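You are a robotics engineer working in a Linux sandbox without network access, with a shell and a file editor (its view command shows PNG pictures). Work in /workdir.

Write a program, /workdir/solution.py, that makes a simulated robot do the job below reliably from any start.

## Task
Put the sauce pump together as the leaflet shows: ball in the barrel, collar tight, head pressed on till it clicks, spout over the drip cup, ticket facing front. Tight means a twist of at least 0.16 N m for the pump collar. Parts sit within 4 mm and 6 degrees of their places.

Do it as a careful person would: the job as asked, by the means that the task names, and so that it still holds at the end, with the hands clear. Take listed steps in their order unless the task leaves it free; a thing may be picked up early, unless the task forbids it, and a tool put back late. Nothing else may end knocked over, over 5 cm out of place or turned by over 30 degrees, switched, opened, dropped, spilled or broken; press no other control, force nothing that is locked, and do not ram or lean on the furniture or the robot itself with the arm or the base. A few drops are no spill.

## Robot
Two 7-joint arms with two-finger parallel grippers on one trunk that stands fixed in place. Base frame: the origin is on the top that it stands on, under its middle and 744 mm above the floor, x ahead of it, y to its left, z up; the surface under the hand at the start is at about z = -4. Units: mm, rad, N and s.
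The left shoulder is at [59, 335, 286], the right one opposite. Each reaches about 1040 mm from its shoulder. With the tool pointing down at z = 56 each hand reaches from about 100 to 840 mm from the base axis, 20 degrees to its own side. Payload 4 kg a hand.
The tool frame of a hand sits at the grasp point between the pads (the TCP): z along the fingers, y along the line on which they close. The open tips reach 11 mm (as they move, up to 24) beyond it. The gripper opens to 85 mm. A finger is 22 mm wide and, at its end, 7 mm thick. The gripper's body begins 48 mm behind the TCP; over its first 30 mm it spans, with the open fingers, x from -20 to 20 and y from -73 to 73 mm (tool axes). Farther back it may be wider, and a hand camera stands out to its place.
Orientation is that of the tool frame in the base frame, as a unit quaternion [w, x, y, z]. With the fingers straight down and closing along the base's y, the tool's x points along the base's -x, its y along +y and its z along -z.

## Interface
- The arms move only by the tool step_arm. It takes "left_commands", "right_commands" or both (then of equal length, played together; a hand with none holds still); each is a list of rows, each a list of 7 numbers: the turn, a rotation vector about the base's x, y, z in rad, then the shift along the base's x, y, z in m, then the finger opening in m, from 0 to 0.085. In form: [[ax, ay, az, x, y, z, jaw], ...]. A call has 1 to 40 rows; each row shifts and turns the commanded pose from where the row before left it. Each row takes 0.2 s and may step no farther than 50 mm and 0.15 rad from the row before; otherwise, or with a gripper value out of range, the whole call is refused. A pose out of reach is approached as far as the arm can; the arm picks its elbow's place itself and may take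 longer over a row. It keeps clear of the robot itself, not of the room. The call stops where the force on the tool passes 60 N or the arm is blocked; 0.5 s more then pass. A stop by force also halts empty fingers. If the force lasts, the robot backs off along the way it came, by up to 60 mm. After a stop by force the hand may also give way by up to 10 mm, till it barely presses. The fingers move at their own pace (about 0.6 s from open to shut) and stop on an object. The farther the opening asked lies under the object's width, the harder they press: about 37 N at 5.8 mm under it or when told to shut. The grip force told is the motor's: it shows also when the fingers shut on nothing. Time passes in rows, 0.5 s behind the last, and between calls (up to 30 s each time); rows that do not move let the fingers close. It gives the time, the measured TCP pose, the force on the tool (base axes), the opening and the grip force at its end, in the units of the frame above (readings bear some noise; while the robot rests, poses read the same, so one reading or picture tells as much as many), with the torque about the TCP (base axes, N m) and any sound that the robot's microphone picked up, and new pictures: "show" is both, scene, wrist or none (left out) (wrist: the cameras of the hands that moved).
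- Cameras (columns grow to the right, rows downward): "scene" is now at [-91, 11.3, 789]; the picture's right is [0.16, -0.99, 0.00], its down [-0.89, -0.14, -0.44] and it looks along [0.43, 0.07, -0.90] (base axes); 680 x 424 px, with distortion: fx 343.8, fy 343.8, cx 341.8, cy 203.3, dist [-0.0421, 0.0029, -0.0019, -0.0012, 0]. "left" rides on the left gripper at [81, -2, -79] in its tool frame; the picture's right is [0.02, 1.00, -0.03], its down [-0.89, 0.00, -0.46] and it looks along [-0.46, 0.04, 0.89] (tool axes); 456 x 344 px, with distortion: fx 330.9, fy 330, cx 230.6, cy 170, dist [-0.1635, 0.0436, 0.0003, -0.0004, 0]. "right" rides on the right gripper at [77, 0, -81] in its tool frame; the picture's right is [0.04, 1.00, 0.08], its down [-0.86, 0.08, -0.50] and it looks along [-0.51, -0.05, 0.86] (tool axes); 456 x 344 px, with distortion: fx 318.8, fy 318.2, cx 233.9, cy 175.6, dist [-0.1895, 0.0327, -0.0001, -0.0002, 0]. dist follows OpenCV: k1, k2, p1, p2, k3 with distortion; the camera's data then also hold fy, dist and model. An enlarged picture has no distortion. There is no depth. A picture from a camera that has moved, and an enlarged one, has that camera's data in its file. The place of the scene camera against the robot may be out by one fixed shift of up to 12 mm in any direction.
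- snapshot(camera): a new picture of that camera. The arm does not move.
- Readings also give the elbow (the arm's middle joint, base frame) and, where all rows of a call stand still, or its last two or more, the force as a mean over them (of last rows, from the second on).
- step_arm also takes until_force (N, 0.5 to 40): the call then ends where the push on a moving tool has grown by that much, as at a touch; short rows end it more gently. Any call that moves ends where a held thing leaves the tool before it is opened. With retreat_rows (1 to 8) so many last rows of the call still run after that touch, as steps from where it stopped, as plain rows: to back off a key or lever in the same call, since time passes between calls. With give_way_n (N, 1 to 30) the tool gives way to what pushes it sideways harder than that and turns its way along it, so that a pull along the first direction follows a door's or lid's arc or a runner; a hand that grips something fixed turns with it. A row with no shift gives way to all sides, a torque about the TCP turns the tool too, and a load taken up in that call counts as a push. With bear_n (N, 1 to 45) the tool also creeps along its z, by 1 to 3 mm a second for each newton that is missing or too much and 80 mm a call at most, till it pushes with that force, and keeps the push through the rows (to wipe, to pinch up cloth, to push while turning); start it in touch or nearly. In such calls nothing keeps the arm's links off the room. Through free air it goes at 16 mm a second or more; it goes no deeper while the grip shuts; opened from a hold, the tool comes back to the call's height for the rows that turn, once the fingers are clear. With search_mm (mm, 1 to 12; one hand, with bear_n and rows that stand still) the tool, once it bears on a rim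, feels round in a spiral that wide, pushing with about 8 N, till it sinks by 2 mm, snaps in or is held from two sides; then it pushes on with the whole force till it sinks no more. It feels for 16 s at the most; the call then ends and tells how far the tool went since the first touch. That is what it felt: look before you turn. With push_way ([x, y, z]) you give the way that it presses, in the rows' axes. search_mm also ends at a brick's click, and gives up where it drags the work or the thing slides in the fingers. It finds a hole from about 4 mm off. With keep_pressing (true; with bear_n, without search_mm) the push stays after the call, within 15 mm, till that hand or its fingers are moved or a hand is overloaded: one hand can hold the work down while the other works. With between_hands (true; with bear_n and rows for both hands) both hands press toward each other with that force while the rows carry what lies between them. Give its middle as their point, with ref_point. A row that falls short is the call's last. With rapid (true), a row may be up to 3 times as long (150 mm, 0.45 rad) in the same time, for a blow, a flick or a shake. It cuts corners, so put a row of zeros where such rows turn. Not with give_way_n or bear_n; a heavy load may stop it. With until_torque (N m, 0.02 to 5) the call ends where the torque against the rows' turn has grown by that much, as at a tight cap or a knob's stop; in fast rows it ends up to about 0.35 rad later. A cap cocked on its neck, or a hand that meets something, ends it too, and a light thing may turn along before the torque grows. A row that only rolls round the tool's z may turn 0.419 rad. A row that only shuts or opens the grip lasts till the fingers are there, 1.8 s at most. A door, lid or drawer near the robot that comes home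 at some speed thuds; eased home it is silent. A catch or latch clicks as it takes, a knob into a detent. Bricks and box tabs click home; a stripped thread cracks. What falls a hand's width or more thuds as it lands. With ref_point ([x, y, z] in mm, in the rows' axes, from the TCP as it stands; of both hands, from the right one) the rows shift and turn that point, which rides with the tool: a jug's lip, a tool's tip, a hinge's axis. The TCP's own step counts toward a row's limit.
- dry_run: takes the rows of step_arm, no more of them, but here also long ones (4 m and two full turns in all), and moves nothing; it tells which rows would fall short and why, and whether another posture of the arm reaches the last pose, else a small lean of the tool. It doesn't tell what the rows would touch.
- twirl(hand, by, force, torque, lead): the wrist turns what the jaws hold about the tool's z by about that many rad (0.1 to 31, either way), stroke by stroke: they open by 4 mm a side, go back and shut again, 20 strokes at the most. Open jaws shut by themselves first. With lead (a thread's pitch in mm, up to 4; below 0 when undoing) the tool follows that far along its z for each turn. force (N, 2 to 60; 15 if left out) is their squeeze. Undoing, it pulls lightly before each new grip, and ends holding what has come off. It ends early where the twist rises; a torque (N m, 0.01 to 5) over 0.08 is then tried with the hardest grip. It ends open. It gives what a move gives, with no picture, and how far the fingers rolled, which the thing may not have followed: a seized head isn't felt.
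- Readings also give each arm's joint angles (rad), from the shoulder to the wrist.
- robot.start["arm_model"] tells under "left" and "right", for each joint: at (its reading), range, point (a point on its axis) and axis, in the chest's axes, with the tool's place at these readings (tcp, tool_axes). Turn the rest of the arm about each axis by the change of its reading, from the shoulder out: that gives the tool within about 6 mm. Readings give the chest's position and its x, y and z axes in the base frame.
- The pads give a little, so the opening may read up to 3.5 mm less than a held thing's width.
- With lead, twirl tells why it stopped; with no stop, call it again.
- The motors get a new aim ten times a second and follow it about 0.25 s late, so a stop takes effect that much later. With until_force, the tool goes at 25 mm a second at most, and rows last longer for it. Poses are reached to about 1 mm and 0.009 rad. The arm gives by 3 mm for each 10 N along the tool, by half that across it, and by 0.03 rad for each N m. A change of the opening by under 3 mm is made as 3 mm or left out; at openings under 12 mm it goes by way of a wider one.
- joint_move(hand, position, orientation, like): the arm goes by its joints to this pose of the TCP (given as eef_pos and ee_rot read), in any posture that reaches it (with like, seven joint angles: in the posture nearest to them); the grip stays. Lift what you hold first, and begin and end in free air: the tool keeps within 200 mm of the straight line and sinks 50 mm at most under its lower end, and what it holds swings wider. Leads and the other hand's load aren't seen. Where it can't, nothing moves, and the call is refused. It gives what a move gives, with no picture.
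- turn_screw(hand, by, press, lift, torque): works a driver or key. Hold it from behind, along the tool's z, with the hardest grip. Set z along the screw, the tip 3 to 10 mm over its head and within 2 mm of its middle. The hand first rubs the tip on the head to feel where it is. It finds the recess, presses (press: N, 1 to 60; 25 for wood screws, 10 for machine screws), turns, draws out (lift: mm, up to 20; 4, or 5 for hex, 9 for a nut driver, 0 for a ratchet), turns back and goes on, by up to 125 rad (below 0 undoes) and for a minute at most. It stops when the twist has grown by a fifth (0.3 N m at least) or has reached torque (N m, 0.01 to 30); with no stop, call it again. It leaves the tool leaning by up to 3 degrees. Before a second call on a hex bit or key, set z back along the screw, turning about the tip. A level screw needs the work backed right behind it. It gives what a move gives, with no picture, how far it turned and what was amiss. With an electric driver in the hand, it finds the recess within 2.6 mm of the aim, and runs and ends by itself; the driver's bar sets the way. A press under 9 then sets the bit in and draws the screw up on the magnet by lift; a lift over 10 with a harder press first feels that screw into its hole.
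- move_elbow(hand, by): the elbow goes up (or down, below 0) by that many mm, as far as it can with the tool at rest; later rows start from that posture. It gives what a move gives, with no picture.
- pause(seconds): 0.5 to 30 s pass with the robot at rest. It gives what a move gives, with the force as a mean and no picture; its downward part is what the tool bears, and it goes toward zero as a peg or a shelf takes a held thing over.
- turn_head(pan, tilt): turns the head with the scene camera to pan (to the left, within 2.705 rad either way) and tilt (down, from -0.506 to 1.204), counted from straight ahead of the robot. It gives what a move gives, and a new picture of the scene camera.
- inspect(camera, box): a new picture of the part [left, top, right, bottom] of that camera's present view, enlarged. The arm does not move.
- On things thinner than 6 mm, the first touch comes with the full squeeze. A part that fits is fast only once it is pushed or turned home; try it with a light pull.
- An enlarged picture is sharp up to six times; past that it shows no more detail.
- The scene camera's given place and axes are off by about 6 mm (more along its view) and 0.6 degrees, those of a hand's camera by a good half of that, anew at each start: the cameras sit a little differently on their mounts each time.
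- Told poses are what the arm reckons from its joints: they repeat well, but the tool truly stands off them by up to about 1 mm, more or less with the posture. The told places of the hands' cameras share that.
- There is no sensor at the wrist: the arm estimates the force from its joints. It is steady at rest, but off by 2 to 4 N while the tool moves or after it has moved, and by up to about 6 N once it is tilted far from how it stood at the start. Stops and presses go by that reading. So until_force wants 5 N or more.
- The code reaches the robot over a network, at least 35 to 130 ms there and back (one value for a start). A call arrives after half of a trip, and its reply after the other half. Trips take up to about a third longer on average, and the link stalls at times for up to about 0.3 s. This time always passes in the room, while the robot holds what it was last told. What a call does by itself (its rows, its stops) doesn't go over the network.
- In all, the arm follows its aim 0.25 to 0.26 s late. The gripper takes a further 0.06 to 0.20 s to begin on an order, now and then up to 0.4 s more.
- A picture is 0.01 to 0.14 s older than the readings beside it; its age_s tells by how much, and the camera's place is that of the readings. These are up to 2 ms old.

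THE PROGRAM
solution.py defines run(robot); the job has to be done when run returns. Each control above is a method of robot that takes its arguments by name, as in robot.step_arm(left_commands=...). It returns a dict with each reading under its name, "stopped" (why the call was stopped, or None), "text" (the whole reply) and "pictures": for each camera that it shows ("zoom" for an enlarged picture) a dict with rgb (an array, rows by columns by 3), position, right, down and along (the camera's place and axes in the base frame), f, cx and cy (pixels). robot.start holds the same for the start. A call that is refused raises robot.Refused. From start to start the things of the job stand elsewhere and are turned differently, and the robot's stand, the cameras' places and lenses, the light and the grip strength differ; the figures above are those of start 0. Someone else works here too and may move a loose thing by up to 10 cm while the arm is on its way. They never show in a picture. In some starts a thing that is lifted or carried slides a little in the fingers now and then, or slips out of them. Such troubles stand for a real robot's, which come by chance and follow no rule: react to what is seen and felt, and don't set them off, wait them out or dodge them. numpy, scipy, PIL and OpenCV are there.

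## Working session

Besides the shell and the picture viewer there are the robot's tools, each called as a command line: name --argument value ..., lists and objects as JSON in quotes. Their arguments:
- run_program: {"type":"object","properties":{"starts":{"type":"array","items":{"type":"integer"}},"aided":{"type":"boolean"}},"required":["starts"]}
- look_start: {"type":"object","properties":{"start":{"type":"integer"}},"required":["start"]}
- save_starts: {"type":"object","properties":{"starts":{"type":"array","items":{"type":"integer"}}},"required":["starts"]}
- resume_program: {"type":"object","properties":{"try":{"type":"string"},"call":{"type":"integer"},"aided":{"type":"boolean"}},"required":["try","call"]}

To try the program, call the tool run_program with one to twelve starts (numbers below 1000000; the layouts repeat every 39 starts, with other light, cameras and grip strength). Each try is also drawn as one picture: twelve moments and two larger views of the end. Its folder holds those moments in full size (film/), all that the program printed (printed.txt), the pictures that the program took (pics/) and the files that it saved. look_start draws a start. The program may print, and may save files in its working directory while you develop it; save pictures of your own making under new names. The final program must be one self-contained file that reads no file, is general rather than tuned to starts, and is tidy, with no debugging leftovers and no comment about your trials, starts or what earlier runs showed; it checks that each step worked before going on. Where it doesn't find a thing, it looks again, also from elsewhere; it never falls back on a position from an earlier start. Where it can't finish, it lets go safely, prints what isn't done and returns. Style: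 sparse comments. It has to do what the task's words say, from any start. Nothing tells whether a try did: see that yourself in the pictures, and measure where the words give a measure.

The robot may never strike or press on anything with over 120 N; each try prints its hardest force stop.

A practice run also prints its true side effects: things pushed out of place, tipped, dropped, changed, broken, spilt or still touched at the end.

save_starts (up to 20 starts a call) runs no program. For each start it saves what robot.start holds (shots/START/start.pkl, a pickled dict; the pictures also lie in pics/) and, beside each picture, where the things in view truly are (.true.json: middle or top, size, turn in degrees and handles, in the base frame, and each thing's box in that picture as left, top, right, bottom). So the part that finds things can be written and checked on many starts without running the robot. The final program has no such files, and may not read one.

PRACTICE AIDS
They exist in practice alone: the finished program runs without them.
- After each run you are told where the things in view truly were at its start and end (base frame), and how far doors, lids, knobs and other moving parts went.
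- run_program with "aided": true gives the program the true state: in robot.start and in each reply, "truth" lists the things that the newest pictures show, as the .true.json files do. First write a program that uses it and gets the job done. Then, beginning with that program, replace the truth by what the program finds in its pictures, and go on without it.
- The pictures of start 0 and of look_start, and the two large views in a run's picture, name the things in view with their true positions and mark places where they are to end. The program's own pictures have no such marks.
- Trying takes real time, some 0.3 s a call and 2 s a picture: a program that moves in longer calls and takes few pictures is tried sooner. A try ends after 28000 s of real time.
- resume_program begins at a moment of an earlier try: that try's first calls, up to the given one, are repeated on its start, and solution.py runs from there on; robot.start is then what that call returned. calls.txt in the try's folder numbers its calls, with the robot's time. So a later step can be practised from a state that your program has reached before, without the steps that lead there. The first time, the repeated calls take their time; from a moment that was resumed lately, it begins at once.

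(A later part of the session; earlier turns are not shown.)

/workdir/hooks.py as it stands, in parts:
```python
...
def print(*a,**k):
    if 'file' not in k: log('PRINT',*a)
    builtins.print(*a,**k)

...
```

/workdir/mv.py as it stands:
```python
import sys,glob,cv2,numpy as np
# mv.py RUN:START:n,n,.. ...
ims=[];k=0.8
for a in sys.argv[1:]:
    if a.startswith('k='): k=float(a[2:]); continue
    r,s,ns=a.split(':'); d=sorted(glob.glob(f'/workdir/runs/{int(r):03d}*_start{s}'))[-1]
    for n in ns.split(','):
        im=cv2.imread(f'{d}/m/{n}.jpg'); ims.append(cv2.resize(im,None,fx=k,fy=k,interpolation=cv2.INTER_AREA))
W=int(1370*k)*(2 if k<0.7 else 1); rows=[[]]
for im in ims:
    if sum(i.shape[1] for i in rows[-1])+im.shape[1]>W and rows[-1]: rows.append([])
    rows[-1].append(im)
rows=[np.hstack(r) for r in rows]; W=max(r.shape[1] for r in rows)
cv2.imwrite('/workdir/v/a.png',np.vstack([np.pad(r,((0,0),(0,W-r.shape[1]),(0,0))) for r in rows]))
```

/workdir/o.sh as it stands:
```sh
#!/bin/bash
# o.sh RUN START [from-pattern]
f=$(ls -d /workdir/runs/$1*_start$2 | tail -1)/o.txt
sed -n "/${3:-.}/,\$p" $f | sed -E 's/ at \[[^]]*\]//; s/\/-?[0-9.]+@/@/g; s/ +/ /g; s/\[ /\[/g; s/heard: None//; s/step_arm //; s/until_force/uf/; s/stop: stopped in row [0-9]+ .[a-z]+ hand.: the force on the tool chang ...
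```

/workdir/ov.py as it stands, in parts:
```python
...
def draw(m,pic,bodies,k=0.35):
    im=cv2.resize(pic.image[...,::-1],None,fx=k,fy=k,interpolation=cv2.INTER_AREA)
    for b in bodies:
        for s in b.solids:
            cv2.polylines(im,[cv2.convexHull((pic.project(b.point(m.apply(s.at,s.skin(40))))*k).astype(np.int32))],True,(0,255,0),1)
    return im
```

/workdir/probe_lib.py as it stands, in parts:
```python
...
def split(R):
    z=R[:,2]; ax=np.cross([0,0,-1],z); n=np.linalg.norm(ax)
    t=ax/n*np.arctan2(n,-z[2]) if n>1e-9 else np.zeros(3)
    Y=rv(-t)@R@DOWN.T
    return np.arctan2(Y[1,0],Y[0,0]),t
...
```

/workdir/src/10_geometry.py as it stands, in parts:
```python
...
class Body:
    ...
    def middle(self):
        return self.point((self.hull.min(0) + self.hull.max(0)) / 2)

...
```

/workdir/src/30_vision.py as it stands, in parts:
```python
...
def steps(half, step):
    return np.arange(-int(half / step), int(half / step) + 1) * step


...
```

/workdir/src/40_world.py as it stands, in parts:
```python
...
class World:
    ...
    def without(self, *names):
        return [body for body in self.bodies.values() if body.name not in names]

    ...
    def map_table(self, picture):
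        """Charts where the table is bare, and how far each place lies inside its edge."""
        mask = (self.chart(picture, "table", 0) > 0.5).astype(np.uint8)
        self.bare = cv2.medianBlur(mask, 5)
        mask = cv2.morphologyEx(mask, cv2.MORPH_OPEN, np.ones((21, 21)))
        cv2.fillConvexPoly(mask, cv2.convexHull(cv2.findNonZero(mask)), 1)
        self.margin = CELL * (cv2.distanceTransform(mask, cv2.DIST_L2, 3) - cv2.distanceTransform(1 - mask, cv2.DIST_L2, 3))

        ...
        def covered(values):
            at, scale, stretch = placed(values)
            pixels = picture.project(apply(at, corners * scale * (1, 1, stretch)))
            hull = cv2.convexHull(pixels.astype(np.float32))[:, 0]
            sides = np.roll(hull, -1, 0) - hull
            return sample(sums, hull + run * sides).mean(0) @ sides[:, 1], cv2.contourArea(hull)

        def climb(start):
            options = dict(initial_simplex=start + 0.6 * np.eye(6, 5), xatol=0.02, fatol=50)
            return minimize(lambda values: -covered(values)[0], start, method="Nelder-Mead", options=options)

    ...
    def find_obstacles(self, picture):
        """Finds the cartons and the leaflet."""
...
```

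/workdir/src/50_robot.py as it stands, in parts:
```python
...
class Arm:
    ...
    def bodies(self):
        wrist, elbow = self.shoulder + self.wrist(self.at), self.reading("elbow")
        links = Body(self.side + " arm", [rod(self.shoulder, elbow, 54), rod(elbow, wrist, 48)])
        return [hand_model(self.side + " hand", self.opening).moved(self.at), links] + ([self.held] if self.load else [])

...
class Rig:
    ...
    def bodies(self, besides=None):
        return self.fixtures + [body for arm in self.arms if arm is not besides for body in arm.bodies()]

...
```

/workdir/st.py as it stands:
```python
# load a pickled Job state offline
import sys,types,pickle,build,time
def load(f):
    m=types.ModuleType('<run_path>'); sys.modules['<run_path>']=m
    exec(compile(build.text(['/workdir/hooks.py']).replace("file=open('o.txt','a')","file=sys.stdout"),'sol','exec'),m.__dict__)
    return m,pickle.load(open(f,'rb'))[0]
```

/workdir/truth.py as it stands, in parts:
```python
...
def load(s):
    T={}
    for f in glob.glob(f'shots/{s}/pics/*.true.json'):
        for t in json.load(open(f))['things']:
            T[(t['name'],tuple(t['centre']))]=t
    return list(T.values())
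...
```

```bash
cd /workdir && cat src/80_task*; cat ov.py; cat t30.py; cat hooks.py
```

```text
# ---------------------------------------------------------------- the job

# The leaflet's steps: the part, the thing that takes it and its place there; the heights over that place
# at which it is lined up and from which on it is caught there; and the push in N that it is set in with.
Step = namedtuple("Step", "part parent place hover catch push")
STEPS = [
    Step("pot", "stand", (0, 0, 5.3), 90, 0, 6),
    Step("lid", "pot", (0, 0, 95.2), 25, 0, 6),
    Step("barrel", "lid", (0, 0, -85.5), 128, 0, 6),
    Step("ball", "lid", (0, 0, -25.5), 84, 0, 6),
    Step("spring", "lid", (0, 0, -10.5), 66, 0, 6),
    Step("plunger", "lid", (0, 0, 25.5), 31, 13, 18),
    Step("collar", "lid", (0, 0, 17.2), 86, 14, 6),
    Step("head", "lid", (0, 0, 82.7), 21, 4.5, 36),
    Step("cup", "stand", (-95, 0, 5.3), 15, 0, 6),
    Step("ticket", "stand", (-48.6, -100, 7), 24, 0, 6),
]
PARTS = [step.part for step in STEPS]
HIDDEN = "ball", "spring"
TOUCH = 6.0

Home = namedtuple("Home", "at tool")  # the poses of a part and of the tool when it was picked up


class Seat:
    """The pose that a part is to take, and the height that the fingers have to stay above."""

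    def __init__(self, step, at, symmetry, rim):
        self.step, self.at, self.symmetry, self.rim = step, at, symmetry, rim

    def tool_pose(self, at, tool, jaw):
        T = at @ tool
        return shifted(T, EZ * max(0, self.rim + 1.5 - hand_model("hand", jaw).moved(T).foot))

    def options(self, arm, tool, jaw):
        if self.step.push > TOUCH and norm(tool[:2, 3]) > 30:
            return []
        poses = [at @ tool for at in spins(self.at, self.symmetry)]
        rise = (self.tool_pose(self.at, tool, jaw) - poses[0])[:3, 3]
        return [(arm, shifted(T, rise)) for T in poses]

    def miss(self, body):
        """How far a body's top is off sideways and upward, and by what angle it is turned."""
        error = inverse(nearest_spin(self.at, body.at, self.symmetry)) @ body.at
        top = EZ * body.height
        offset = apply(error, top) - top
        return norm(offset[:2]), offset[2], norm(rotvec_of(error[:3, :3]))


class Job:
    def __init__(self, robot):
        self.rig, self.world = Rig(robot), World()
        self.mover = Mover(self.rig, self.world)
        self.sight = Sight(self.rig, self.world, self.mover)
        self.done, self.homes, self.fastened = [], {}, set()

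    def seat(self, step):
        parent, place = self.world[step.parent], np.multiply(step.place, self.world.scale)
        origin, yaw = apply(parent.at, (*place[:2], parent.height)) + EZ * (place[2] - parent.height), parent.yaw
        if step.part == "head":
            yaw = heading(origin - self.seated("cup").origin)
        rim = parent.top if step.part in (*HIDDEN, "plunger") else self.world.table
        return Seat(step, upright(origin, yaw), symmetry_of(step.part), rim)

    def seated(self, name):
        return Body(name, SHAPES[name], self.seat(STEPS[PARTS.index(name)]).at, self.world.scale)

    def pick(self, name, seat):
        """Takes a part, if possible in a grip that suits its seat."""
        for _ in range(4):
            body = self.world[name]
            plan = seat and plan_transfer(self.mover, body, seat) or plan_transfer(self.mover, body, None)
            if not plan:
                if is_near(self.sight.refresh(name).at, body.at, 4, 0.5):
                    self.drag(self.world[name])
                raise Trouble(f"there was no way to grip the {name}")
            arm, grip = plan.arm, plan.grip
            lift = EZ * (body.top + 20 - hand_model("hand", grip.jaw).moved(plan.pick).foot)
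            self.mover.bring(arm, shifted(plan.pick, lift), grip.jaw)
            seen = self.sight.refresh(name)
            target = nearest_spin(seen.at, body.at, symmetry_of(name)) @ inverse(body.at) @ plan.pick
            if is_near(shifted(target, lift), arm.aim, 5, 0.1):
                break
        else:
            raise Trouble(f"the {name} does not stay in one place")
        arm.move([shifted(target, lift)])
        if arm.lower(target, TOUCH + 2) < 2:
            arm.set_jaw(max(grip.width - 6, 0))
        if not arm.is_gripping or abs(arm.opening - grip.width) > 4:
            self.mover.failures.append((arm, target))
            arm.set_jaw(grip.jaw)
            arm.move([shifted(target, lift)], stride=15)
            raise Trouble(f"the fingers did not get hold of the {name}")
        arm.load = seen.moved(inverse(target) @ seen.at)
        self.homes[name] = Home(self.world.bodies.pop(name).at, target)
        arm.move([shifted(target, lift)], stride=12)
        return arm

    def line_up(self, arm, seat, T):
        """Holds the part over its seat, measures both, and returns the seat and the tool's pose at it."""
        for attempt in range(5):
            at = nearest_spin(seat.at, T @ arm.load.at, seat.symmetry)
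            hover = shifted(at, EZ * seat.step.hover * self.world.scale) @ inverse(arm.load.at)
            settled = attempt and is_near(hover, arm.aim, 2, 0.02)
            if is_near(hover, shifted(arm.aim, EZ * (hover - arm.aim)[2, 3]), 10, 0.2):
                arm.move([hover], stride=15)
            else:
                self.mover.bring(arm, hover)
            if not arm.is_gripping:
                raise Trouble(f"the {arm.load.name} slipped out")
            if settled:
                return seat, seat.tool_pose(at, inverse(arm.load.at), arm.opening)
            before = arm.load.at
            self.sight.measure_held(arm, seat.step.parent)
            log('slide',(arm.load.at-before)[:3,3],np.degrees(rotvec_of(arm.load.at[:3,:3]@before[:3,:3].T)))
            if not is_near(arm.load.at, before, 40, 0.2):
                raise Trouble(f"the {arm.load.name} has turned in the fingers")
            seat = self.seat(seat.step) if seat.step.parent else seat
        raise Trouble(f"the {arm.load.name} does not line up")

    def insert(self, arm, seat, T):
        """Lowers the held part into a seat. Returns whether it has yet to fall the rest of the way."""
        step = seat.step
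        for attempt in range(3):
            seat, T = self.line_up(arm, seat, T)
            falls = seat.miss(arm.load.moved(T @ arm.load.at))[1] > 1
            bottom = T if falls else shifted(T, -5 * EZ)
            arm.lower(bottom, TOUCH)
            log('GAP',(arm.at - T)[2, 3])
            if attempt and (arm.at - T)[2, 3] > step.catch + 2:
                arm.follow([], rest=2, bear_n=TOUCH + 4 * attempt, search_mm=3, push_way=[0, 0, -1])
                bottom = shifted(arm.aim, EZ * (bottom - arm.aim)[2, 3])
                arm.lower(bottom, TOUCH)
            gap = (arm.at - T)[2, 3]
            if step.push > TOUCH:
                if arm.push(bottom, step.push):
                    self.fastened.add(step.part)
                with suppress(Trouble):
                    self.sight.measure_held(arm, step.parent)
                gap = seat.miss(arm.held)[1]
            if gap <= step.catch + 2 or step.part in self.fastened:
                return falls
            arm.rise(8)
        raise Trouble(f"the {step.part} does not go in")

    def deliver(self, arm, seat):
        """Puts the held part into a seat, or aside if this grip does not allow that."""
        for gap in 14, 6:
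            jaw = max(arm.opening + gap, 12.5)
            T = self.mover.best_pose(seat.options(arm, inverse(arm.load.at), arm.opening), jaw)[2]
            if T is not None:
                falls = self.insert(arm, seat, T)
                body = self.let_go(arm, jaw)
                if falls:
                    self.world.put(body.moved(nearest_spin(seat.at, body.at, 0)))
                return
        self.set_down(arm, seat)

    def set_down(self, arm, seat=None):
        """Lowers the held part onto a free place, if possible one from where it can be taken to its seat."""
        load, jaw, options = arm.load, max(arm.opening + 12, 12.5), []
        body = load.moved(self.homes[load.name].tool @ load.at if load.name in SLENDER else pose(R=righted(load)))
        centred = shifted(body.at, -np.r_[body.middle[:2], body.foot])
        spots = self.world.free_spots(body.reach + 20)
        for at in [at @ centred for spot in spots for at in spins(pose(spot), 8)]:
            T = at @ inverse(load.at)
            option = arm, shifted(T, EZ * max(self.world.table + 1.2 - hand_model("hand", jaw).moved(T).foot, 0))
            if self.mover.best_pose([option], jaw, limit=6)[1]:
                options.append(option)
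                if seat and len(options) < 16 and plan_transfer(self.mover, load.moved(at), seat):
                    options = [option]
                    break
        _, T = self.mover.visit(options, arm.jaw, lift=30)
        arm.lower(shifted(T, -2 * EZ), TOUCH)
        self.sight.refresh(self.let_go(arm, jaw).name)

    def let_go(self, arm, jaw):
        body, arm.load = arm.held, None
        self.world.put(body)
        arm.set_jaw(jaw)
        arm.draw_back(max(body.top + 20 - arm.bodies()[0].foot, 20))
        return body

    def put_back(self, arm):
        """Gets rid of a held part: where it stood before, on a free place, or straight down."""
        name = arm.load.name
        with suppress(Trouble):
            self.deliver(arm, Seat(Step(name, None, None, 50, 0, TOUCH), self.homes[name].at, 1, self.world.table))
        if arm.load:
            with suppress(Trouble):
                self.set_down(arm)
        if arm.load:
            arm.lower(shifted(arm.aim, EZ * (self.world.table - arm.held.foot)), TOUCH)
            self.let_go(arm, arm.opening + 12)

    def from_above(self, at, symmetry, opening, jaw, ignored, lift):
        """Brings a hand straight over a pose. Returns it and the tool pose that puts its fingertips there."""
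        poses = [spin @ pose(EZ * fingertip(opening), DOWN) for spin in spins(at, symmetry)]
        return self.mover.visit(list(itertools.product(self.rig.arms, poses)), jaw, ignored, lift)

    def straddle(self, body, at):
        """Sets the open fingers round a part of the pump that is to be turned about an upright pose."""
        hold = HOLDS[body.name][0]
        width, tips = hold.width * body.scale, shifted(at, EZ * hold.floor * body.scale)
        arm, T = self.from_above(tips, 2 * symmetry_of(body.name), width, width + 16, [body.name, "lid"], 35)
        if arm.lower(T, TOUCH + 2) > 2:
            arm.rise(35)
            raise Trouble(f"the fingers met something on their way to the {body.name}")
        return arm, width

    def tighten(self, collar):
        arm, _ = self.straddle(collar, pose(collar.origin))
        reply = self.rig.call("twirl", hand=arm.side, by=24, force=25, torque=0.4, lead=4)
        arm.aim, arm.samples, arm.jaw = arm.at, 1, min(arm.opening, 85.0)
        if "rose to the torque" in reply["text"]:
            self.fastened.add("collar")
        arm.rise(40)
        self.sight.update(self.world["lid"])

    def press(self, body, seat):
        """Presses a part home from the top with shut fingertips."""
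        arm, T = self.from_above(shifted(seat.at, EZ * (body.top - seat.at[2, 3])), 0, 0, 0, [body.name], 20)
        bottom = shifted(T, EZ * (seat.at[2, 3] + body.height - body.top - 5))
        arm.lower(bottom, TOUCH)
        arm.push(bottom, 44)
        self.fastened.add(body.name)
        arm.move([shifted(T, 25 * EZ)], stride=15)
        arm.set_jaw(60)

    def drag(self, body):
        """Slides a part under the shut fingertips to where there is more room round it."""
        way = self.world.way_out(body, self.rig.fixtures)
        arm, T = self.from_above(pose((*body.middle[:2], body.top)), 0, 0, 0, [body.name], 15)
        arm.lower(shifted(T, EZ * (body.foot - body.top)), TOUCH)
        arm.follow([shifted(arm.aim, way)], stride=3, bear_n=TOUCH)
        arm.rise(15 + (T - arm.aim)[2, 3])
        self.world.put(body.moved(shifted(body.at, way)))
        self.mover.park(arm)
        self.sight.refresh(body.name)

    def swivel(self, head, angle):
        arm, width = self.straddle(head, upright(head.origin, head.yaw))
        arm.set_jaw(width - 3)
        arm.move([pose(arm.aim[:3, 3], turn(EZ * angle) @ arm.aim[:3, :3])])
        arm.set_jaw(width + 16)
        arm.rise(40)

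    def clear_way(self, step):
        """Puts aside the loose parts that lie where this one has to go."""
        ghost = self.seated(step.part)
        for body in self.world.without(step.part, *self.done):
            if body.name in PARTS and ghost.clearance(body.cloud * (1, 1, 0) + EZ * ghost.foot) < 4 and step.parent == "stand":
                self.set_down(self.pick(body.name, None))

    def locate(self, step):
        """Where a part is. One that was put in its seat or lost on the way is looked for there first."""
        name, seat = step.part, self.seat(step)
        body, seated = self.world.bodies.get(name), self.seated(name)
        if body and seat.miss(body)[0] > 15:
            return body
        if name in HIDDEN:
            if name in self.sight.contents(self.seated("barrel")):
                self.world.put(seated)
                return seated
        elif body:
            return self.sight.refresh(name)
        elif name in self.homes and self.sight.update(seated, Sight.SURE):
            return self.world[name]
        return self.sight.search(name)

    def advance(self, step):
        """Does the next thing that a step needs. Returns whether it is complete."""
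        name = step.part
        for arm in self.rig.arms:
            if arm.load and arm.load.name == name:
                self.deliver(arm, self.seat(step))
            elif arm.load:
                self.set_down(arm)
        body, seat = self.locate(step), self.seat(step)
        aside, above, angle = seat.miss(body)
        log('miss',name,round(aside,1),round(above,1),round(np.degrees(angle),1))
        askew = wrap(heading(seat.at[:3, 0]) - body.yaw)
        caught = step.catch and aside < 12 and body.axis[2] > 0.98 and -12 < above < step.catch + 3
        if not caught and (aside > 3.5 or angle > 0.075 or abs(above) > 3.5):
            self.sight.check([part for part in PARTS if part != name and part not in self.done])
            self.clear_way(step)
            self.deliver(self.pick(name, seat), seat)
        elif name == "collar" and (above > 3 or name not in self.fastened):
            self.tighten(body)
        elif caught and (above > 4 if name in self.fastened else above > 2.5 or name == "head"):
            self.press(body, seat)
        elif name == "head" and abs(askew) > 0.05:
            self.swivel(body, askew)
        else:
            self.world.put(body.moved(shifted(body.at, -above * EZ)))
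            return True
        return False

    def install(self, step):
        troubles = []
        for _ in range(14):
            try:
                if self.advance(step):
                    return
            except Trouble as trouble:
                print(f"Trouble with the {step.part}: {trouble}.")
                troubles.append(str(trouble))
                self.check_grip(give_up=len(troubles) % 3 == 0)
                if troubles.count(troubles[-1]) == (2 if isinstance(trouble, Missing) else 4):
                    break
        raise Trouble(f"the {step.part} could not be put in its place")

    def check_grip(self, give_up):
        for arm in self.rig.arms:
            if arm.load:
                arm.set_jaw(arm.jaw)
                if not arm.is_gripping:
                    arm.load = None
                elif give_up:
                    with suppress(Trouble):
                        self.put_back(arm)

    def prepare(self):
        self.rig.turn_head(0.0, 1.02)
        self.sight.calibrate(self.sight.survey())
        self.sight.find(["board", "pot", "lid", "barrel", "collar", "head", "cup", "ticket", "plunger", "spring", "ball"],
                        self.sight.survey())
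        if "ticket" in self.world.bodies:
            ticket = self.world["ticket"]
            under = upright((*ticket.origin[:2], self.world.table), ticket.yaw)
            self.sight.update(Body("rest", SHAPES["rest"], under, self.world.scale))

    def assemble(self):
        for step in STEPS[len(self.done):]:
            self.install(step)
            self.done.append(step.part)
            if step.part in ("barrel", "plunger", "collar"):
                self.world.join(step.parent, step.part, pose(step.place))
        for step in reversed(STEPS[PARTS.index("head"):]):
            self.mover.park_all()
            self.done.remove(step.part)
            self.install(step)
            self.done.append(step.part)

    def finish(self):
        """Sets down whatever a hand still holds and takes both hands away."""
        with suppress(Trouble):
            self.check_grip(give_up=True)
        for arm in self.rig.arms:
            with suppress(Trouble):
                self.mover.park(arm)


def run(robot):
    job = Job(robot)
    try:
        job.prepare()
        job.assemble()
    except Trouble as trouble:
        print(f"Stopped because {trouble}. Not done: {', '.join(part for part in PARTS if part not in job.done)}.")
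    finally:
        job.finish()
# rebuild the first survey picture of a try
import st,glob,json,cv2,numpy as np
def data(f):
    d=json.load(open(f[:-4]+'.json')); d['rgb']=cv2.imread(f)[...,::-1].copy(); return d
def load(run):
    m,j=st.load(f'/workdir/runs/{run}/state_pot.pkl')
    F=sorted(glob.glob(f'/workdir/runs/{run}/pics/*_zoom.png'),key=lambda f:int(f.split('/')[-1].split('_')[0]))[:13]
    D=[data(f) for f in F]
    for a in j.rig.arms:
        s=a.side; g=a.sign
        j.rig.readings[s+'_eef_pos']=[230,600*g,350]; j.rig.readings[s+'_ee_rot']=[0.203,0.561*g,0.79,-0.14*g]; j.rig.readings[s+'_elbow']=[60,460*g,683]
    return m,j,m.Picture(m.stitched(D[-1],D[:-1]),j.rig.scene,j.rig.bodies())
def draw(m,pic,bodies,k=0.35):
    im=cv2.resize(pic.image[...,::-1],None,fx=k,fy=k,interpolation=cv2.INTER_AREA)
    for b in bodies:
        for s in b.solids:
            cv2.polylines(im,[cv2.convexHull((pic.project(b.point(m.apply(s.at,s.skin(40))))*k).astype(np.int32))],True,(0,255,0),1)
    return im
from ov import *
m,j,p=load('037_start15')
w=j.world; print(w['leaflet'].origin,np.degrees(w['leaflet'].yaw),w['leaflet'].scale,w['leaflet'].middle,p.image.shape)
a=draw(m,p,[b for b in w.without() if b.name[:4] in('leaf','cart')],0.3)
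b=cv2.resize((np.dstack([p.paint('table'),p.paint('paper'),p.paint('brown')])*255).astype(np.uint8),a.shape[1::-1],interpolation=cv2.INTER_AREA)
rim=p.project(m.GRID[np.abs(w.margin-4)<2]+m.EZ*w.table); cv2.polylines(b,[cv2.convexHull((rim*0.3).astype(np.int32))],True,(255,255,255))
cv2.imwrite('v/a.png',np.hstack([a,b]))
import pickle,time,os,traceback
np.set_printoptions(precision=1,suppress=True,linewidth=170)
NM={'square sauce pot':'pot','sauce pot lid':'lid','pump barrel':'barrel','valve ball':'ball','pump spring':'spring','pump plunger':'plunger','drip cup':'cup','oyster sauce ticket':'ticket','pump collar':'collar','pump head':'head','ticket rest':'rest','draining board':'board','leaflet':'leaflet'}
_H=dict(t0=time.time(),t=0,calls=0,n=0,truth={})
def log(*a): print(f"[{_H['calls']} {_H['t']:.0f}s {time.time()-_H['t0']:.0f}r]",*a,file=open('o.txt','a'))
_call=Rig.call
def _c(self,name,**k):
    r=_call(self,name,**k); _H['calls']+=1; _H['t']=r.get('t',_H['t']); _H['rig']=self
    t=r.get('truth',[]); t=t['things'] if isinstance(t,dict) else t
    for x in t:
        if x['name'] in NM: _H['truth'][NM[x['name']]]=x
    o={a:b for a,b in k.items() if 'commands' not in a}
    if name=='dry_run' and 'every row is in reach' not in r['text']: log('DRY',r['text'][:400].replace('\n',' '))
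    if name in('step_arm','twirl') and (r.get('stopped') or r.get('heard') or o):
        s='left' if 'left_commands' in k or k.get('hand')=='left' else 'right'
        log(' ',name,s,o,'pos',r[s+'_eef_pos'],'F',r[s+'_force'],'open',r[s+'_opening'],'stop:',(r.get('stopped') or '')[:70],'heard:',r.get('heard'))
    print(_H['calls'],name,o,r['text'] if name!='inspect' else '',file=open('texts.txt','a'))
    return r
Rig.call=_c
def _overlay(pic,bodies,text=''):
    im=cv2.cvtColor(np.clip(pic.image,0,255).astype(np.uint8),cv2.COLOR_RGB2BGR)
    for b in bodies:
        if pic.shows(b):
            for p in pic.outline(b)[1]: cv2.circle(im,tuple(np.round(p*16).astype(int).tolist()),10,(0,255,0),-1,cv2.LINE_AA,4)
    k=344/im.shape[0]; im=cv2.resize(im,(int(im.shape[1]*k),344),interpolation=cv2.INTER_AREA); w=im.shape[1]; im=im[:,max(w//2-228,0):w//2+228].copy()
    cv2.putText(im,text,(2,14),0,0.5,(0,0,0),3);cv2.putText(im,text,(2,14),0,0.5,(0,255,255),1)
    return im
def _dump(f,pictures,bodies):
    B=lambda b:(b.name,b.at,b.scale)
    pickle.dump(([dict({k:v for k,v in p.__dict__.items() if k not in('_fields','_paints','rules','robot')},image=cv2.imencode('.png',p.image.astype(np.uint8))[1],lens=(p.lens.name,p.lens.fix),screens=[B(b) for b in p.screens]) for p in pictures],[B(b) for b in bodies],{k:v for k,v in _H['rig'].readings.items() if k not in('pictures','arm_model')}),open(f,'wb'))
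_fit=fit
def fit(pictures,estimates,*a,**k):
    if k.get('lenses') and not os.path.exists('cal.pkl'): _dump('cal.pkl',pictures,[e.body for e in estimates])
    return _fit(pictures,estimates,*a,**k)
_plan=plan_transfer
def plan_transfer(mover,body,seat):
    t=time.time(); p=_plan(mover,body,seat)
    log('plan',body.name,f'{time.time()-t:.1f}r',*((p.arm.side,f'cost {p.cost:.1f} grip {p.grip.cost:.1f} tilt {np.degrees(np.arccos(-p.pick[2,2])):.0f} roll {p.arm.posture(p.pick)[3]:.1f}') if p else ('NONE',)))
    return p
_agree=agreement
def agreement(pictures,body):
    s=_agree(pictures,body); _H['n']+=1; t=_H['truth'].get(body.name); os.makedirs('m',exist_ok=True)
    d=[f'{p.lens.name[0]}{p.score(body,0.5,True):.2f}/{p.score(body,0.5):.2f}@{p.share_seen(body):.1f}' for p in pictures]
    c=(body.cloud.min(0)+body.cloud.max(0))/2
    log(f"m{_H['n']} {body.name} {s:.2f}",*d,'at',c,f'tilt {np.degrees(np.arccos(min(body.axis[2],1))):.1f}',*(('err',c-t['centre']) if t else ()))
    if pictures:
        cv2.imwrite(f"m/{_H['n']}.jpg",np.hstack([_overlay(p,[b for b in p.screens if p.subjects and b.name in p.subjects],f"{_H['n']} {body.name} {x}") for p,x in zip(pictures,d)]))
        _dump(f"m/{_H['n']}.pkl",pictures,[body])
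    return s
import sys,types,glob
def _reg():
    m=types.ModuleType(Job.__module__); m.__dict__.update(Job.prepare.__globals__); sys.modules[Job.__module__]=m
Picture.__getstate__=lambda s:dict({k:v for k,v in s.__dict__.items() if k!='rules'},_fields={},_paints={},image=cv2.imencode('.png',s.image.astype(np.uint8))[1])
Picture.__setstate__=lambda s,d:s.__dict__.update(d,_fields={},_paints={},image=cv2.imdecode(d['image'],1))
Rig.__getstate__=lambda s:dict(s.__dict__,robot=None,readings={k:v for k,v in s.readings.items() if k!='pictures'})
_STOP=open('/workdir/stop.txt').read().split() if os.path.exists('/workdir/stop.txt') else []
_install=Job.install
def _i(self,step):
    _reg(); log('STEP',step.part)
    if step.part in _STOP: raise Trouble('STOP')
    if not os.path.exists(f'state_{step.part}.pkl'): pickle.dump((self,_H['calls']),open(f'state_{step.part}.pkl','wb'))
    return _install(self,step)
Job.install=_i
_init=Job.__init__; _prepare=Job.prepare
_RESUME=open('/workdir/resume.txt').read().strip() if os.path.exists('/workdir/resume.txt') else ''
def _in(self,robot):
    if _RESUME and robot.start.get('t',1)>0:
        _reg(); j,_H['calls']=min((pickle.load(open('/workdir/runs/'+f,'rb')) for f in _RESUME.split()),key=lambda x:abs(x[0].rig.readings['t']-robot.start['t'])+sum(norm(a.reading('eef_pos')-robot.start.get(a.side+'_eef_pos',0)) for a in x[0].rig.arms if a.side+'_eef_pos' in robot.start))
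        for s in STEPS:
            if s.part in j.done and s.part in ('barrel','plunger','collar') and s.part in j.world.bodies: j.world.join('lid',s.part,pose(s.place))
        self.__dict__.update(j.__dict__); self.rig.robot=robot; self.resumed=True
        self.rig.readings.update({k:v for k,v in robot.pause(seconds=0.5).items()})
        for a in self.rig.arms:
            if not is_near(a.aim,a.at,3,0.03): a.aim,a.jaw=a.at,min(max(a.opening,0),85.0)
    else: _init(self,robot)
Job.__init__=_in
Job.prepare=lambda s:None if hasattr(s,'resumed') else _prepare(s)

import builtins
def print(*a,**k):
    if 'file' not in k: log('PRINT',*a)
    builtins.print(*a,**k)

import resource,random,json
_fin=Job.finish
def _f(self):
    _fin(self); log('END maxrss',resource.getrusage(resource.RUSAGE_SELF).ru_maxrss//1024,'cpu',round(time.process_time()))
Job.finish=_f
_DROP=json.load(open('/workdir/drop.json')) if os.path.exists('/workdir/drop.json') else {}
random=random.Random(os.urandom(8))
_settle=settle
def settle(pictures,guess):
    _H['s']=_H.get('s',0)+1; os.makedirs('m',exist_ok=True); _dump(f"m/s{_H['s']}.pkl",pictures,[guess]); t=time.process_time()
    b=_settle(pictures,guess); log(f"settle s{_H['s']} {time.process_time()-t:.0f}cpu",len(pictures)); return b
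_move=Arm.move
def _m(self,poses,stride=48.0):
    if self.load and len(poses)>3 and self.load.name in _DROP and random.random()<_DROP.pop(self.load.name):
        rows=self.rows(poses,stride)[:38]; k=random.randrange(1,len(rows)); rows=rows[:k]+[r[:6]+[min(self.opening+14,85)/1000] for r in rows[k:k+1]+[[0.0]*7]]
        self.rig.call('step_arm',**{self.side+'_commands':rows}); self.aim=self.at; log('DROP',self.load.name,self.at[:3,3])
        raise Trouble('dropped on purpose')
    return _move(self,poses,stride)
Arm.move=_m
```

```bash
cd /workdir && ls runs | tr '\n' ' ' | cut -c1-3000; echo; ls shots | tr '\n' ' '; echo; cat truth.py | head -30; cat st.py; cat ap.sh; cat t20.py
```

```text
002_start1 003_start0 004_start0 005_start0 006_start0 007_start0 008_start0 009_start0 010_start0 011_start0 012_start0 013_start0 014_start0 015_start19 015_start2 016_start39 016_start40 016_start42 016_start43 016_start44 016_start45 016_start46 016_start47 016_start48 016_start49 016_start50 016_start51 017_start52 017_start53 017_start54 017_start55 017_start56 017_start57 018_start0 019_start0 019_start10 019_start6 020_start0 021_start0 022_start0 023_start0 024_start0 025_start0 025_start1 025_start2 026_start1 026_start2 026_start3 026_start4 026_start5 026_start7 028_start2 028_start3 028_start4 028_start5 028_start6 028_start7 029_start10 029_start2 029_start3 029_start4 029_start5 029_start6 029_start7 029_start8 029_start9 030_start10 030_start11 030_start12 030_start13 030_start14 030_start6 030_start8 031_start8 032_start14 033_start6 034_start6 035_start6 036_start3 037_start10 037_start12 037_start15 037_start3 037_start4 037_start6 037_start7 037_start8 

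0 1 10 11 12 13 14 15 16 17 18 19 2 3 4 5 6 7 78 79 8 80 81 82 83 84 85 86 87 88 89 9 90 91 92 93 94 95 96 97 
import json,glob,pickle,sys,os
import numpy as np
def load(s):
    T={}
    for f in glob.glob(f'shots/{s}/pics/*.true.json'):
        for t in json.load(open(f))['things']:
            T[(t['name'],tuple(t['centre']))]=t
    return list(T.values())
if __name__=='__main__':
    S=sorted(int(x) for x in os.listdir('shots'))
    D={}
    for s in S:
        for t in load(s): D.setdefault(t['name'],[]).append((s,t))
    for n,l in D.items():
        print(n,len(l))
        c=np.array([t['centre'] for s,t in l]); z=np.array([t['size'] for s,t in l])
        print('  c',c.min(0),c.max(0),'size',z.min(0),z.max(0),'tilt',max(t['tilt'] for s,t in l), set(k for s,t in l for k in t)-{'name','centre','size','yaw','tilt','foot_top_z','box'})
        if len(l)>10: print('  ',' '.join(f"{s}:({t['centre'][0]:.0f},{t['centre'][1]:.0f},{t['yaw']:.0f})" for s,t in l))
# load a pickled Job state offline
import sys,types,pickle,build,time
def load(f):
    m=types.ModuleType('<run_path>'); sys.modules['<run_path>']=m
    exec(compile(build.text(['/workdir/hooks.py']).replace("file=open('o.txt','a')","file=sys.stdout"),'sol','exec'),m.__dict__)
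    return m,pickle.load(open(f,'rb'))[0]
#!/bin/bash
# apply edit script from stdin, then dev build
cd /workdir && python3 -c "import sys; from ed import *; exec(sys.stdin.read())" && python3 build.py hooks.py "$@" && python3 -m pyflakes solution.py 2>/dev/null | grep -v -E "redefinition|imported but|unable" ; python3 -c "import ast;ast.parse(open('/workdir/solution.py').read())"
from st import *
from builtins import print
import sys
m,j=load(sys.argv[1] if len(sys.argv)>1 else 'runs/030_start13/state_pot.pkl'); globals().update({k:v for k,v in m.__dict__.items() if k not in('print','sys')})
w=j.world; spot=w.free_spots(80)[0]; print(spot)
for step in STEPS:
    n=step.part; seat=j.seat(step)
    for ly in LOOKS[n].lying+([EY*-PI/2] if n=='ticket' else []):
        for yaw in (0.3,2.4,4.5):
            R=turn(EZ*yaw)@turn(ly)
            if n=='head' and abs(R[2,2])<.5: R=R@turn(EZ*0.128*np.sign(ly[0]))
            b=Body(n,SHAPES[n],pose(R=R),w.scale); b=b.moved(shifted(b.at,spot-np.r_[b.middle[:2],b.foot]))
            if not LOOKS[n].symmetry and abs(b.axis[2])<.9: b=b.moved(b.at@upright(0,heading(-b.at[2,:3])))
            w.put(b); t=time.time(); p=m._plan(j.mover,b,seat); d='direct'
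            if not p: p=m._plan(j.mover,b,None); d='aside'
            if not p: print(n,ly,yaw,'NONE'); continue
            load_=b.moved(inverse(p.grip.tool)); tip=apply(p.grip.tool,EZ*fingertip(p.grip.width))
            print(n,ly,yaw,d,p.arm.side[0],f'c{p.cost:.0f} w{p.grip.width:.0f} tilt {np.degrees(np.arccos(-p.pick[2,2])):.0f} resid {np.degrees(np.arccos(min(1,righted(load_)[2,2]))):.0f}',tip,f'{time.time()-t:.0f}s')
    w.put(Body(n,SHAPES[n],seat.at,w.scale))
```

```bash
cd /workdir && python3 - <<'EOF'
from truth import *
for s in range(20):
    T={t['name']:t for t in load(s)+load(s+78)}
    l=T.get('leaflet'); st=[t for n,t in T.items() if 'stand' in n or 'well' in n]
    print(s, l and (np.round(l['centre']),l['yaw'],l['size']), [(t['name'][:8],np.round(t['centre'][:2]),t['yaw']) for t in st], [(np.round(t['centre'][:2]),t['yaw']) for n,t in T.items() if 'carton' in n])
EOF
ls runs/*/state_pot.pkl | wc -l; ls runs/*/state_pot.pkl | tr '\n' ' ' | sed 's/runs\///g; s/\/state_pot.pkl//g'
```

```text
0 (array([600.,  99., 132.]), -100.0, [431.0, 198.0, 272.0]) [] [(array([ 571., -336.]), -62.0), (array([613., 958.]), -97.0)]
1 (array([524.,  98., 125.]), -88.0, [415.0, 190.0, 262.0]) [] [(array([ 624., -438.]), -95.0)]
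2 (array([575., -99., 124.]), -95.0, [419.0, 192.0, 265.0]) [] [(array([ 549., -517.]), -76.0)]
3 (array([502.,  40., 123.]), -91.0, [393.0, 180.0, 248.0]) [] [(array([ 538., -338.]), -102.0)]
4 (array([ 627., -127.,  139.]), -88.0, [452.0, 207.0, 285.0]) [] [(array([ 693., -583.]), -94.0)]
5 (array([627.,  24., 124.]), -93.0, [401.0, 184.0, 253.0]) [] [(array([611., 503.]), -98.0)]
6 (array([ 517., -143.,  128.]), -123.0, [429.0, 197.0, 271.0]) [] [(array([ 291., -434.]), -119.0)]
7 (array([598., 109., 127.]), -95.0, [428.0, 196.0, 270.0]) [] [(array([ 607., -302.]), -105.0)]
8 (array([ 649., -126.,  117.]), -80.0, [401.0, 184.0, 253.0]) [] [(array([562., 316.]), -48.0)]
9 (array([584.,  34., 131.]), -91.0, [443.0, 203.0, 280.0]) [] [(array([ 628., -346.]), -91.0)]
10 (array([597., 102., 126.]), -86.0, [422.0, 194.0, 267.0]) [] [(array([577., 628.]), -71.0)]
11 (array([589., -32., 115.]), -96.0, [396.0, 181.0, 250.0]) [] [(array([ 582., -530.]), -138.0)]
12 (array([635., -54., 126.]), -92.0, [413.0, 189.0, 261.0]) [] [(array([ 621., -409.]), -92.0)]
13 (array([622.,  18., 137.]), -101.0, [447.0, 205.0, 282.0]) [] [(array([698., 478.]), -86.0)]
14 (array([645., 145., 119.]), -84.0, [400.0, 183.0, 252.0]) [] [(array([ 622., -347.]), -55.0)]
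15 (array([539.,  56., 132.]), -90.0, [447.0, 205.0, 283.0]) [] [(array([ 561., -451.]), -61.0)]
16 (array([559., -15., 119.]), -99.0, [402.0, 185.0, 254.0]) [] [(array([ 498., -541.]), -119.0)]
17 (array([630.,   3., 135.]), -91.0, [451.0, 207.0, 285.0]) [] [(array([630., 438.]), -89.0)]
18 (array([559.,  94., 134.]), -91.0, [450.0, 206.0, 284.0]) [] [(array([ 636., -294.]), -87.0)]
19 (array([524., 216., 120.]), -91.0, [390.0, 179.0, 247.0]) [] [(array([494., 588.]), -65.0)]
40
023_start0 025_start0 025_start1 025_start2 026_start1 026_start2 026_start3 026_start4 026_start5 026_start7 028_start2 028_start3 028_start4 028_start5 028_start6 028_start7 029_start2 029_start3 029_start4 029_start5 029_start6 029_start7 029_start8 029_start9 030_start10 030_start11 030_start12 030_start13 030_start14 030_start6 030_start8 033_start6 037_start10 037_start12 037_start15 037_start3 037_start4 037_start6 037_start7 037_start8 
```

```bash
cd /workdir && ./ap.sh <<'EOF'
sub('40','''        best = climb(min((climb(np.array([0, 0, 2 * yaw, 0, 0])) for yaw in yaws), key=lambda r: r.fun).x).x
''','''        starts = np.array(list(itertools.product(steps(3, 0.5), steps(4, 0.5), 2 * yaws, [0], [0])))
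        starts = sorted(starts, key=lambda start: -covered(start)[0])[:5]
        best = climb(min(map(climb, starts), key=lambda result: result.fun).x).x
''')
sub('40','self["stand"].yaw + np.r_[-0.2, 0.2]','self["stand"].yaw + steps(0.5, 0.15)')
EOF
cat > t31.py <<'EOF'
from ov import *
import truth,sys,time
ims=[]
for run in sys.argv[1:]:
    m,j,p=load(run); w=j.world; s=int(run.split('start')[1])%39
    T={t['name']:t for t in truth.load(s)}
    old=w['leaflet']; 
    for n in list(w.bodies):
        if n[:4] in('leaf','cart'): del w.bodies[n]
    t=time.time(); w.map_table(p); w.find_obstacles(p); l=w['leaflet']
    print(run,'old',old.middle.round(),round(np.degrees(old.yaw)-90),'new',l.middle.round(),round(np.degrees(l.yaw)-90),round(l.scale*420),'true',[(np.round(T['leaflet']['centre']),T['leaflet']['yaw'],T['leaflet']['size'][0]) for _ in [0] if 'leaflet' in T],[b.middle[:2].round() for b in w.without() if b.name[:4]=='cart'],f'{time.time()-t:.0f}s')
    ims.append(cv2.resize(draw(m,p,[b for b in w.without() if b.name[:4] in('leaf','cart')],0.2),(480,340)))
while len(ims)%3: ims.append(ims[0]*0)
cv2.imwrite('v/a.png',np.vstack([np.hstack(ims[k:k+3]) for k in range(0,len(ims),3)]))
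EOF
python3 t31.py 037_start15 037_start10 037_start12 037_start3 037_start4 037_start6 037_start7 037_start8 030_start11 030_start13 030_start14 029_start2 029_start5 029_start9 026_start1 2>&1 | sed 's/array//g'
```

```text
037_start15 old [473.  37. 127.] -68 new [537.  57. 135.] -90 453 true [(([539.,  56., 132.]), -90.0, 447.0)] [([ 560., -449.]), ([607., 456.]), ([504., 790.])] 1s
037_start10 old [595. 102. 130.] -86 new [595. 102. 130.] -86 427 true [(([597., 102., 126.]), -86.0, 422.0)] [([589., 636.]), ([ 631., -274.])] 1s
037_start12 old [632. -53. 129.] -92 new [632. -53. 129.] -92 415 true [(([635., -54., 126.]), -92.0, 413.0)] [([ 621., -409.]), ([654., 520.]), ([587., 863.])] 1s
037_start3 old [503.  41. 129.] -90 new [503.  41. 128.] -91 400 true [(([502.,  40., 123.]), -91.0, 393.0)] [([ 541., -340.]), ([569., 585.]), ([495., 945.])] 1s
037_start4 old [ 625. -128.  142.] -88 new [ 624. -128.  142.] -89 453 true [(([ 627., -127.,  139.]), -88.0, 452.0)] [([650., 325.]), ([ 702., -587.]), ([486., 635.])] 1s
037_start6 old [ 517. -140.  132.] -123 new [ 517. -140.  132.] -123 436 true [(([ 517., -143.,  128.]), -123.0, 429.0)] [([ 292., -437.]), ([859., 280.]), ([1064.,  646.])] 1s
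037_start7 old [598. 111. 131.] -95 new [598. 111. 131.] -95 435 true [(([598., 109., 127.]), -95.0, 428.0)] [([ 613., -304.]), ([613., 626.]), ([521., 960.])] 1s
037_start8 old [ 647. -126.  122.] -80 new [ 647. -126.  122.] -80 408 true [(([ 649., -126.,  117.]), -80.0, 401.0)] [([558., 314.]), ([447., 651.]), ([ 655., -579.])] 1s
030_start11 old [588. -31. 120.] -96 new [588. -31. 121.] -96 403 true [(([589., -32., 115.]), -96.0, 396.0)] [([594., 744.]), ([669., 363.]), ([ 581., -530.])] 1s
030_start13 old [621.  19. 141.] -102 new [621.  19. 141.] -102 452 true [(([622.,  17., 137.]), -101.0, 447.0)] [([701., 480.]), ([ 562., -399.]), ([621., 871.])] 1s
030_start14 old [642. 147. 123.] -83 new [642. 147. 123.] -83 404 true [(([645., 145., 119.]), -84.0, 400.0)] [([631., 595.]), ([519., 918.]), ([ 620., -343.])] 1s
029_start2 old [ 574. -100.  128.] -96 new [ 574. -100.  128.] -96 424 true [(([575., -99., 124.]), -95.0, 419.0)] [([ 550., -519.]), ([566., 413.]), ([534., 747.])] 1s
029_start5 old [626.  24. 128.] -92 new [625.  24. 127.] -93 403 true [(([627.,  24., 124.]), -93.0, 401.0)] [([541., 838.]), ([ 673., -385.]), ([613., 504.])] 1s
029_start9 old [583.  35. 135.] -91 new [583.  35. 135.] -91 449 true [(([584.,  34., 131.]), -91.0, 443.0)] [([ 633., -347.]), ([627., 565.]), ([489., 908.])] 1s
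Traceback (most recent call last):
  File "/workdir/t31.py", line 10, in <module>
    t=time.time(); w.map_table(p); w.find_obstacles(p); l=w['leaflet']
                   ~~~~~~~~~~~^^^
  File "sol", line 950, in map_table
  File "sol", line 946, in chart
  File "sol", line 706, in paint
  File "sol", line 701, in rules
AttributeError: 'Lens' object has no attribute 'casts'
```

```bash
cd /workdir && cat runs/0[23]*/o.txt | grep -o "stop: .* heard" | sed 's/[0-9.]\+/N/g' | sort | uniq -c | sort -rn | head -20; grep -h -o "did not arrive (.*" runs/0[23]*/o.txt | sed 's/[0-9.]\+/N/g' | cut -c1-300 | sort | uniq -c | sort -rn | head
```

```text
    602 stop:  heard
    101 stop: stopped in row N (right hand): the force on the tool changed by as muc heard
     82 stop: stopped in row N (left hand): the force on the tool changed by as much heard
     72 stop: stopped in row N (right hand): the force on the tool changed by as mu heard
     72 stop: stopped in row N (left hand): the force on the tool changed by as muc heard
     25 stop: the twist at the wrist rose to the torque asked for heard
     14 stop: stopped in row N (left hand): the force on the tool passed its limit a heard
      7 stop: stopped in row N (left hand): the held thing left the tool; the comman heard
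      5 stop: stopped in row N (right hand): the held thing left the tool; the comma heard
      5 stop: stopped in row N (left hand): the force on the tool passed its limit  heard
      2 stop: stopped in row N (right hand): it sank and bears again, or is held fro heard
      2 stop: stopped in row N (left hand): the held thing left the tool; the comma heard
      1 stop: stopped in row N (right hand): the held thing left the tool; the comm heard
      1 stop: stopped in row N (right hand): the force on the tool passed its limit heard
      1 stop: stopped in row N (left hand): it sank and bears again, or is held from heard
     11 did not arrive (stopped in row N (left hand): the force on the tool passed its limit at N N (the readings are from after the stop); the commanded pose is now the measured one)N
      9 did not arrive (stopped in row N (left hand): the held thing left the tool; the commanded pose is now the measured one)N
      5 did not arrive (out of reach)N
      4 did not arrive (stopped in row N (right hand): the held thing left the tool; the commanded pose is now the measured one)N
      2 did not arrive (out of reach)
```

```bash
cd /workdir && W=170 ./o.sh 037 3 "STEP head" | sed -n 1,110p; python3 mv.py k=0.9 037:3:48,57
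```

```text
[377 462s 829r] STEP head
[377 462s 829r] miss head 426.3 -179.4 15.0
[379 462s 831r] plan head 0.0r left cost 2.8 grip 1.3 tilt 12 roll 1.6
[386 474s 842r] m44 head 0.83 s0.85@0.7 l0.90@1.0 r0.75@0.6 tilt 1.1 err [2.1 4.1 0.5]
[388 477s 845r] left {'uf': 8.0} pos [125.6, -223.8, 35.0] F [-0.9, 1.1, 0.8] open 45.6 stop: 
[395 485s 861r] m45 head 0.69 s0.78@0.8 l0.68@1.0 r0.66@0.9 tilt 1.1 err [0.3 -2.1 -0.4]
[395 485s 861r] slide [-1.2 -0.1 1.7] [0.2 -1. 0.4]
[397 490s 873r] left {'uf': 6.0} pos [294.8, 167.4, 223.3] F [0.2, 0.3, 2.6] open 31.6 TOUCH 
[397 490s 873r] GAP 8.998442396256166
[398 491s 875r] push [-0.2 -0.1 14. ] [0.8 -0.4 5.3] [-0.5 0.5 12.5] None
[399 492s 878r] push [-0.1 -0.1 13.9] [0.1 0. 10.1] [-0.2 0.6 11. ] None
[400 492s 881r] push [-0.1 -0.3 13.7] [-0.4 0. 12.9] [-0.1 0.6 9.5] None
[401 494s 884r] push [0.1 0.2 12.9] [-0.4 -0.9 14.7] [0. 0.9 8. ] None
[402 494s 887r] push [0.5 0.1 12.7] [-0.5 0.7 18.2] [-0. 0.6 6.5] None
[403 496s 890r] push [1. 0.1 12. ] [1.9 1.8 19.4] [-0.5 0.5 5. ] None
[404 496s 893r] push [0.4 0.2 10. ] [4. 1.7 16.9] [-1.5 0.3 3.5] None
[405 497s 897r] push [0.3 -0.3 9.9] [3.6 2.4 21.5] [-1.9 0.1 2. ] None
[406 498s 900r] push [0.2 -0.3 9.6] [3.5 2.7 23.5] [-2.2 0.3 0.5] None
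[407 499s 903r] push [0.2 0. 9.2] [2.6 1.3 26.2] [-2.3 0.5 -1. ] None
[408 500s 907r] push [0.4 -0.2 8.7] [1.4 1.8 28.1] [-2.4 0.6 -2.5] None
[409 501s 910r] push [0.5 -0.1 8.6] [2.2 1.3 30.2] [-2.9 0.7 -4. ] None
[410 502s 913r] push [0.6 -0.3 6.8] [2. 0.4 31.6] [-3.4 0.8 -5.5] None
[411 503s 917r] push [-0. -0.2 5.6] [3.3 1.2 32. ] [-3.9 1.1 -7. ] None
[412 505s 923r] push [-0.6 -0.1 0.6] [2.1 -1.7 25.1] [-3.9 1.2 -8.5] None
[413 506s 926r] push [-0.8 -0.1 -0.1] [1. -1.2 27.1] [-3.3 1.3 -10. ] None
[417 507s 934r] m46 head 0.73 s0.76@0.9 l0.69@0.8 r0.79@0.5 tilt 9.8 err [0.7 -1.9 -2.4]
[422 512s 947r] m47 head 0.77 s0.86@1.0 l0.82@1.0 r0.71@1.0 tilt 9.7 err [-0.8 -2. -3.7]
[422 512s 947r] miss head 2.1 2.7 9.7
[426 518s 954r] left {'uf': 6.0} pos [290.4, 167.9, 234.4] F [-2.0, 1.9, 1.5] open 0.0 TOUCH 
[427 519s 957r] push [-0.3 -0.8 10.1] [-1.1 2.8 5.2] [-0.5 0.4 8.8] None
[428 520s 961r] push [-0.2 -0.7 10. ] [-2.4 2.2 8.1] [-0.1 1.3 7.3] None
[429 521s 964r] push [0.4 -0. 10.1] [-2.8 0.8 9.8] [0.1 2. 5.8] None
[430 522s 967r] push [0.6 -0.1 10.1] [-2.5 2.1 14.2] [-0.2 2. 4.3] None
[431 523s 970r] push [0.6 -0. 10. ] [-3.2 0.9 16.3] [-0.8 2.2 2.8] None
[432 524s 974r] push [-0. -0.4 9.8] [-2.9 0.8 21.2] [-1.4 2.2 1.3] None
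[433 525s 977r] push [-1.4 0.2 7.1] [-2.5 0.6 18. ] [-1.4 2.6 -0.2] None
[434 526s 981r] left {} pos [290.5, 168.6, 229.7] F [-2.4, 0.3, 19.6] open 0.0 stop: heard: snap
[434 526s 981r] push [0.6 0.3 5.6] [-2.4 0.3 19.6] [0.1 2.5 -1.7] snap
[440 530s 992r] m48 head 0.39 s0.74@1.0 l0.58@1.0 r0.16@1.0 tilt 4.4 err [0.2 -2.3 1.7]
[440 530s 992r] miss head 0.4 0.1 4.6
[440 530s 992r] STEP cup
[440 530s 992r] miss cup 208.3 -5.2 0.1
[441 530s 1003r] plan cup 9.2r right cost 7.9 grip 5.7 tilt 36 roll -0.8
[451 555s 1025r] m49 cup 0.77 s0.83@0.9 l0.71@0.9 r0.78@1.0 tilt 0.2 err [0.8 -0.7 0.9]
[453 559s 1028r] right {'uf': 8.0} pos [152.2, -30.4, 34.8] F [0.2, 0.3, -0.1] open 64.4 stop: 
[460 572s 1049r] m50 cup 0.54 l0.48@0.6 r0.56@1.0 tilt 0.6 err [-0. 0.8 1. ]
[460 572s 1049r] slide [-0.6 0.5 1.1] [-0. -0.3 -0.1]
[462 576s 1054r] right {'uf': 6.0} pos [190.6, 172.8, 41.1] F [-0.3, 1.7, -1.4] open 50.8 TOUCH 
[462 576s 1054r] GAP 0.5558152446141307
[466 578s 1059r] m51 cup 0.65 l0.55@0.7 r0.76@0.9 tilt 0.5 err [-0.5 0.6 -0.1]
[466 578s 1059r] miss cup 0.5 -0.3 0.5
[466 578s 1059r] STEP ticket
[466 578s 1059r] miss ticket 463.6 -5.5 154.2
[466 578s 1059r] plan ticket 0.0r left cost 2.1 grip 0.4 tilt 0 roll 1.4
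[475 597s 1077r] m52 ticket 0.81 s0.63@0.6 l0.95@0.8 tilt 0.3 err [0.3 0.9 0.6]
[477 600s 1080r] left {'uf': 8.0} pos [335.4, 524.2, 56.4] F [0.1, 1.4, 0.8] open 17.9 stop: 
[485 614s 1107r] m53 ticket 0.74 s0.84@0.3 l0.71@0.9 r0.82@0.8 tilt 0.2 err [0.1 0.4 0.1]
[485 614s 1107r] slide [1. 0.1 -0.5] [-0.1 0.1 0.3]
[487 618s 1114r] left {'uf': 6.0} pos [238.8, 72.6, 58.2] F [-1.3, 1.6, 2.0] open 3.6 TOUCH 
[487 618s 1114r] GAP -0.009475166744209673
[492 621s 1119r] m54 ticket 0.86 s0.83@0.4 l0.86@0.9 r0.90@0.8 tilt 0.1 err [0.6 0.8 -1.3]
[492 621s 1119r] miss ticket 0.5 -1.2 0.3
[496 632s 1129r] STEP ticket
[498 632s 1130r] m55 ticket 0.88 s0.86@0.7 r0.93@0.8 tilt 0.8 err [-0.5 1.1 -1.6]
[498 632s 1130r] miss ticket 1.3 -1.5 0.8
[498 632s 1130r] STEP cup
[501 632s 1133r] m56 cup 0.68 s0.78@1.0 l0.69@0.8 r0.58@0.8 tilt 0.3 err [0.9 1.4 -0.4]
[501 632s 1133r] miss cup 1.6 -0.2 0.3
[501 632s 1133r] STEP head
[504 632s 1135r] m57 head 0.28 s0.77@1.0 l0.24@1.0 r0.18@1.0 tilt 4.2 err [0.3 -1.5 2.4]
[504 632s 1136r] miss head 1.0 0.7 4.5
[504 632s 1136r] END maxrss 330 cpu 86
```

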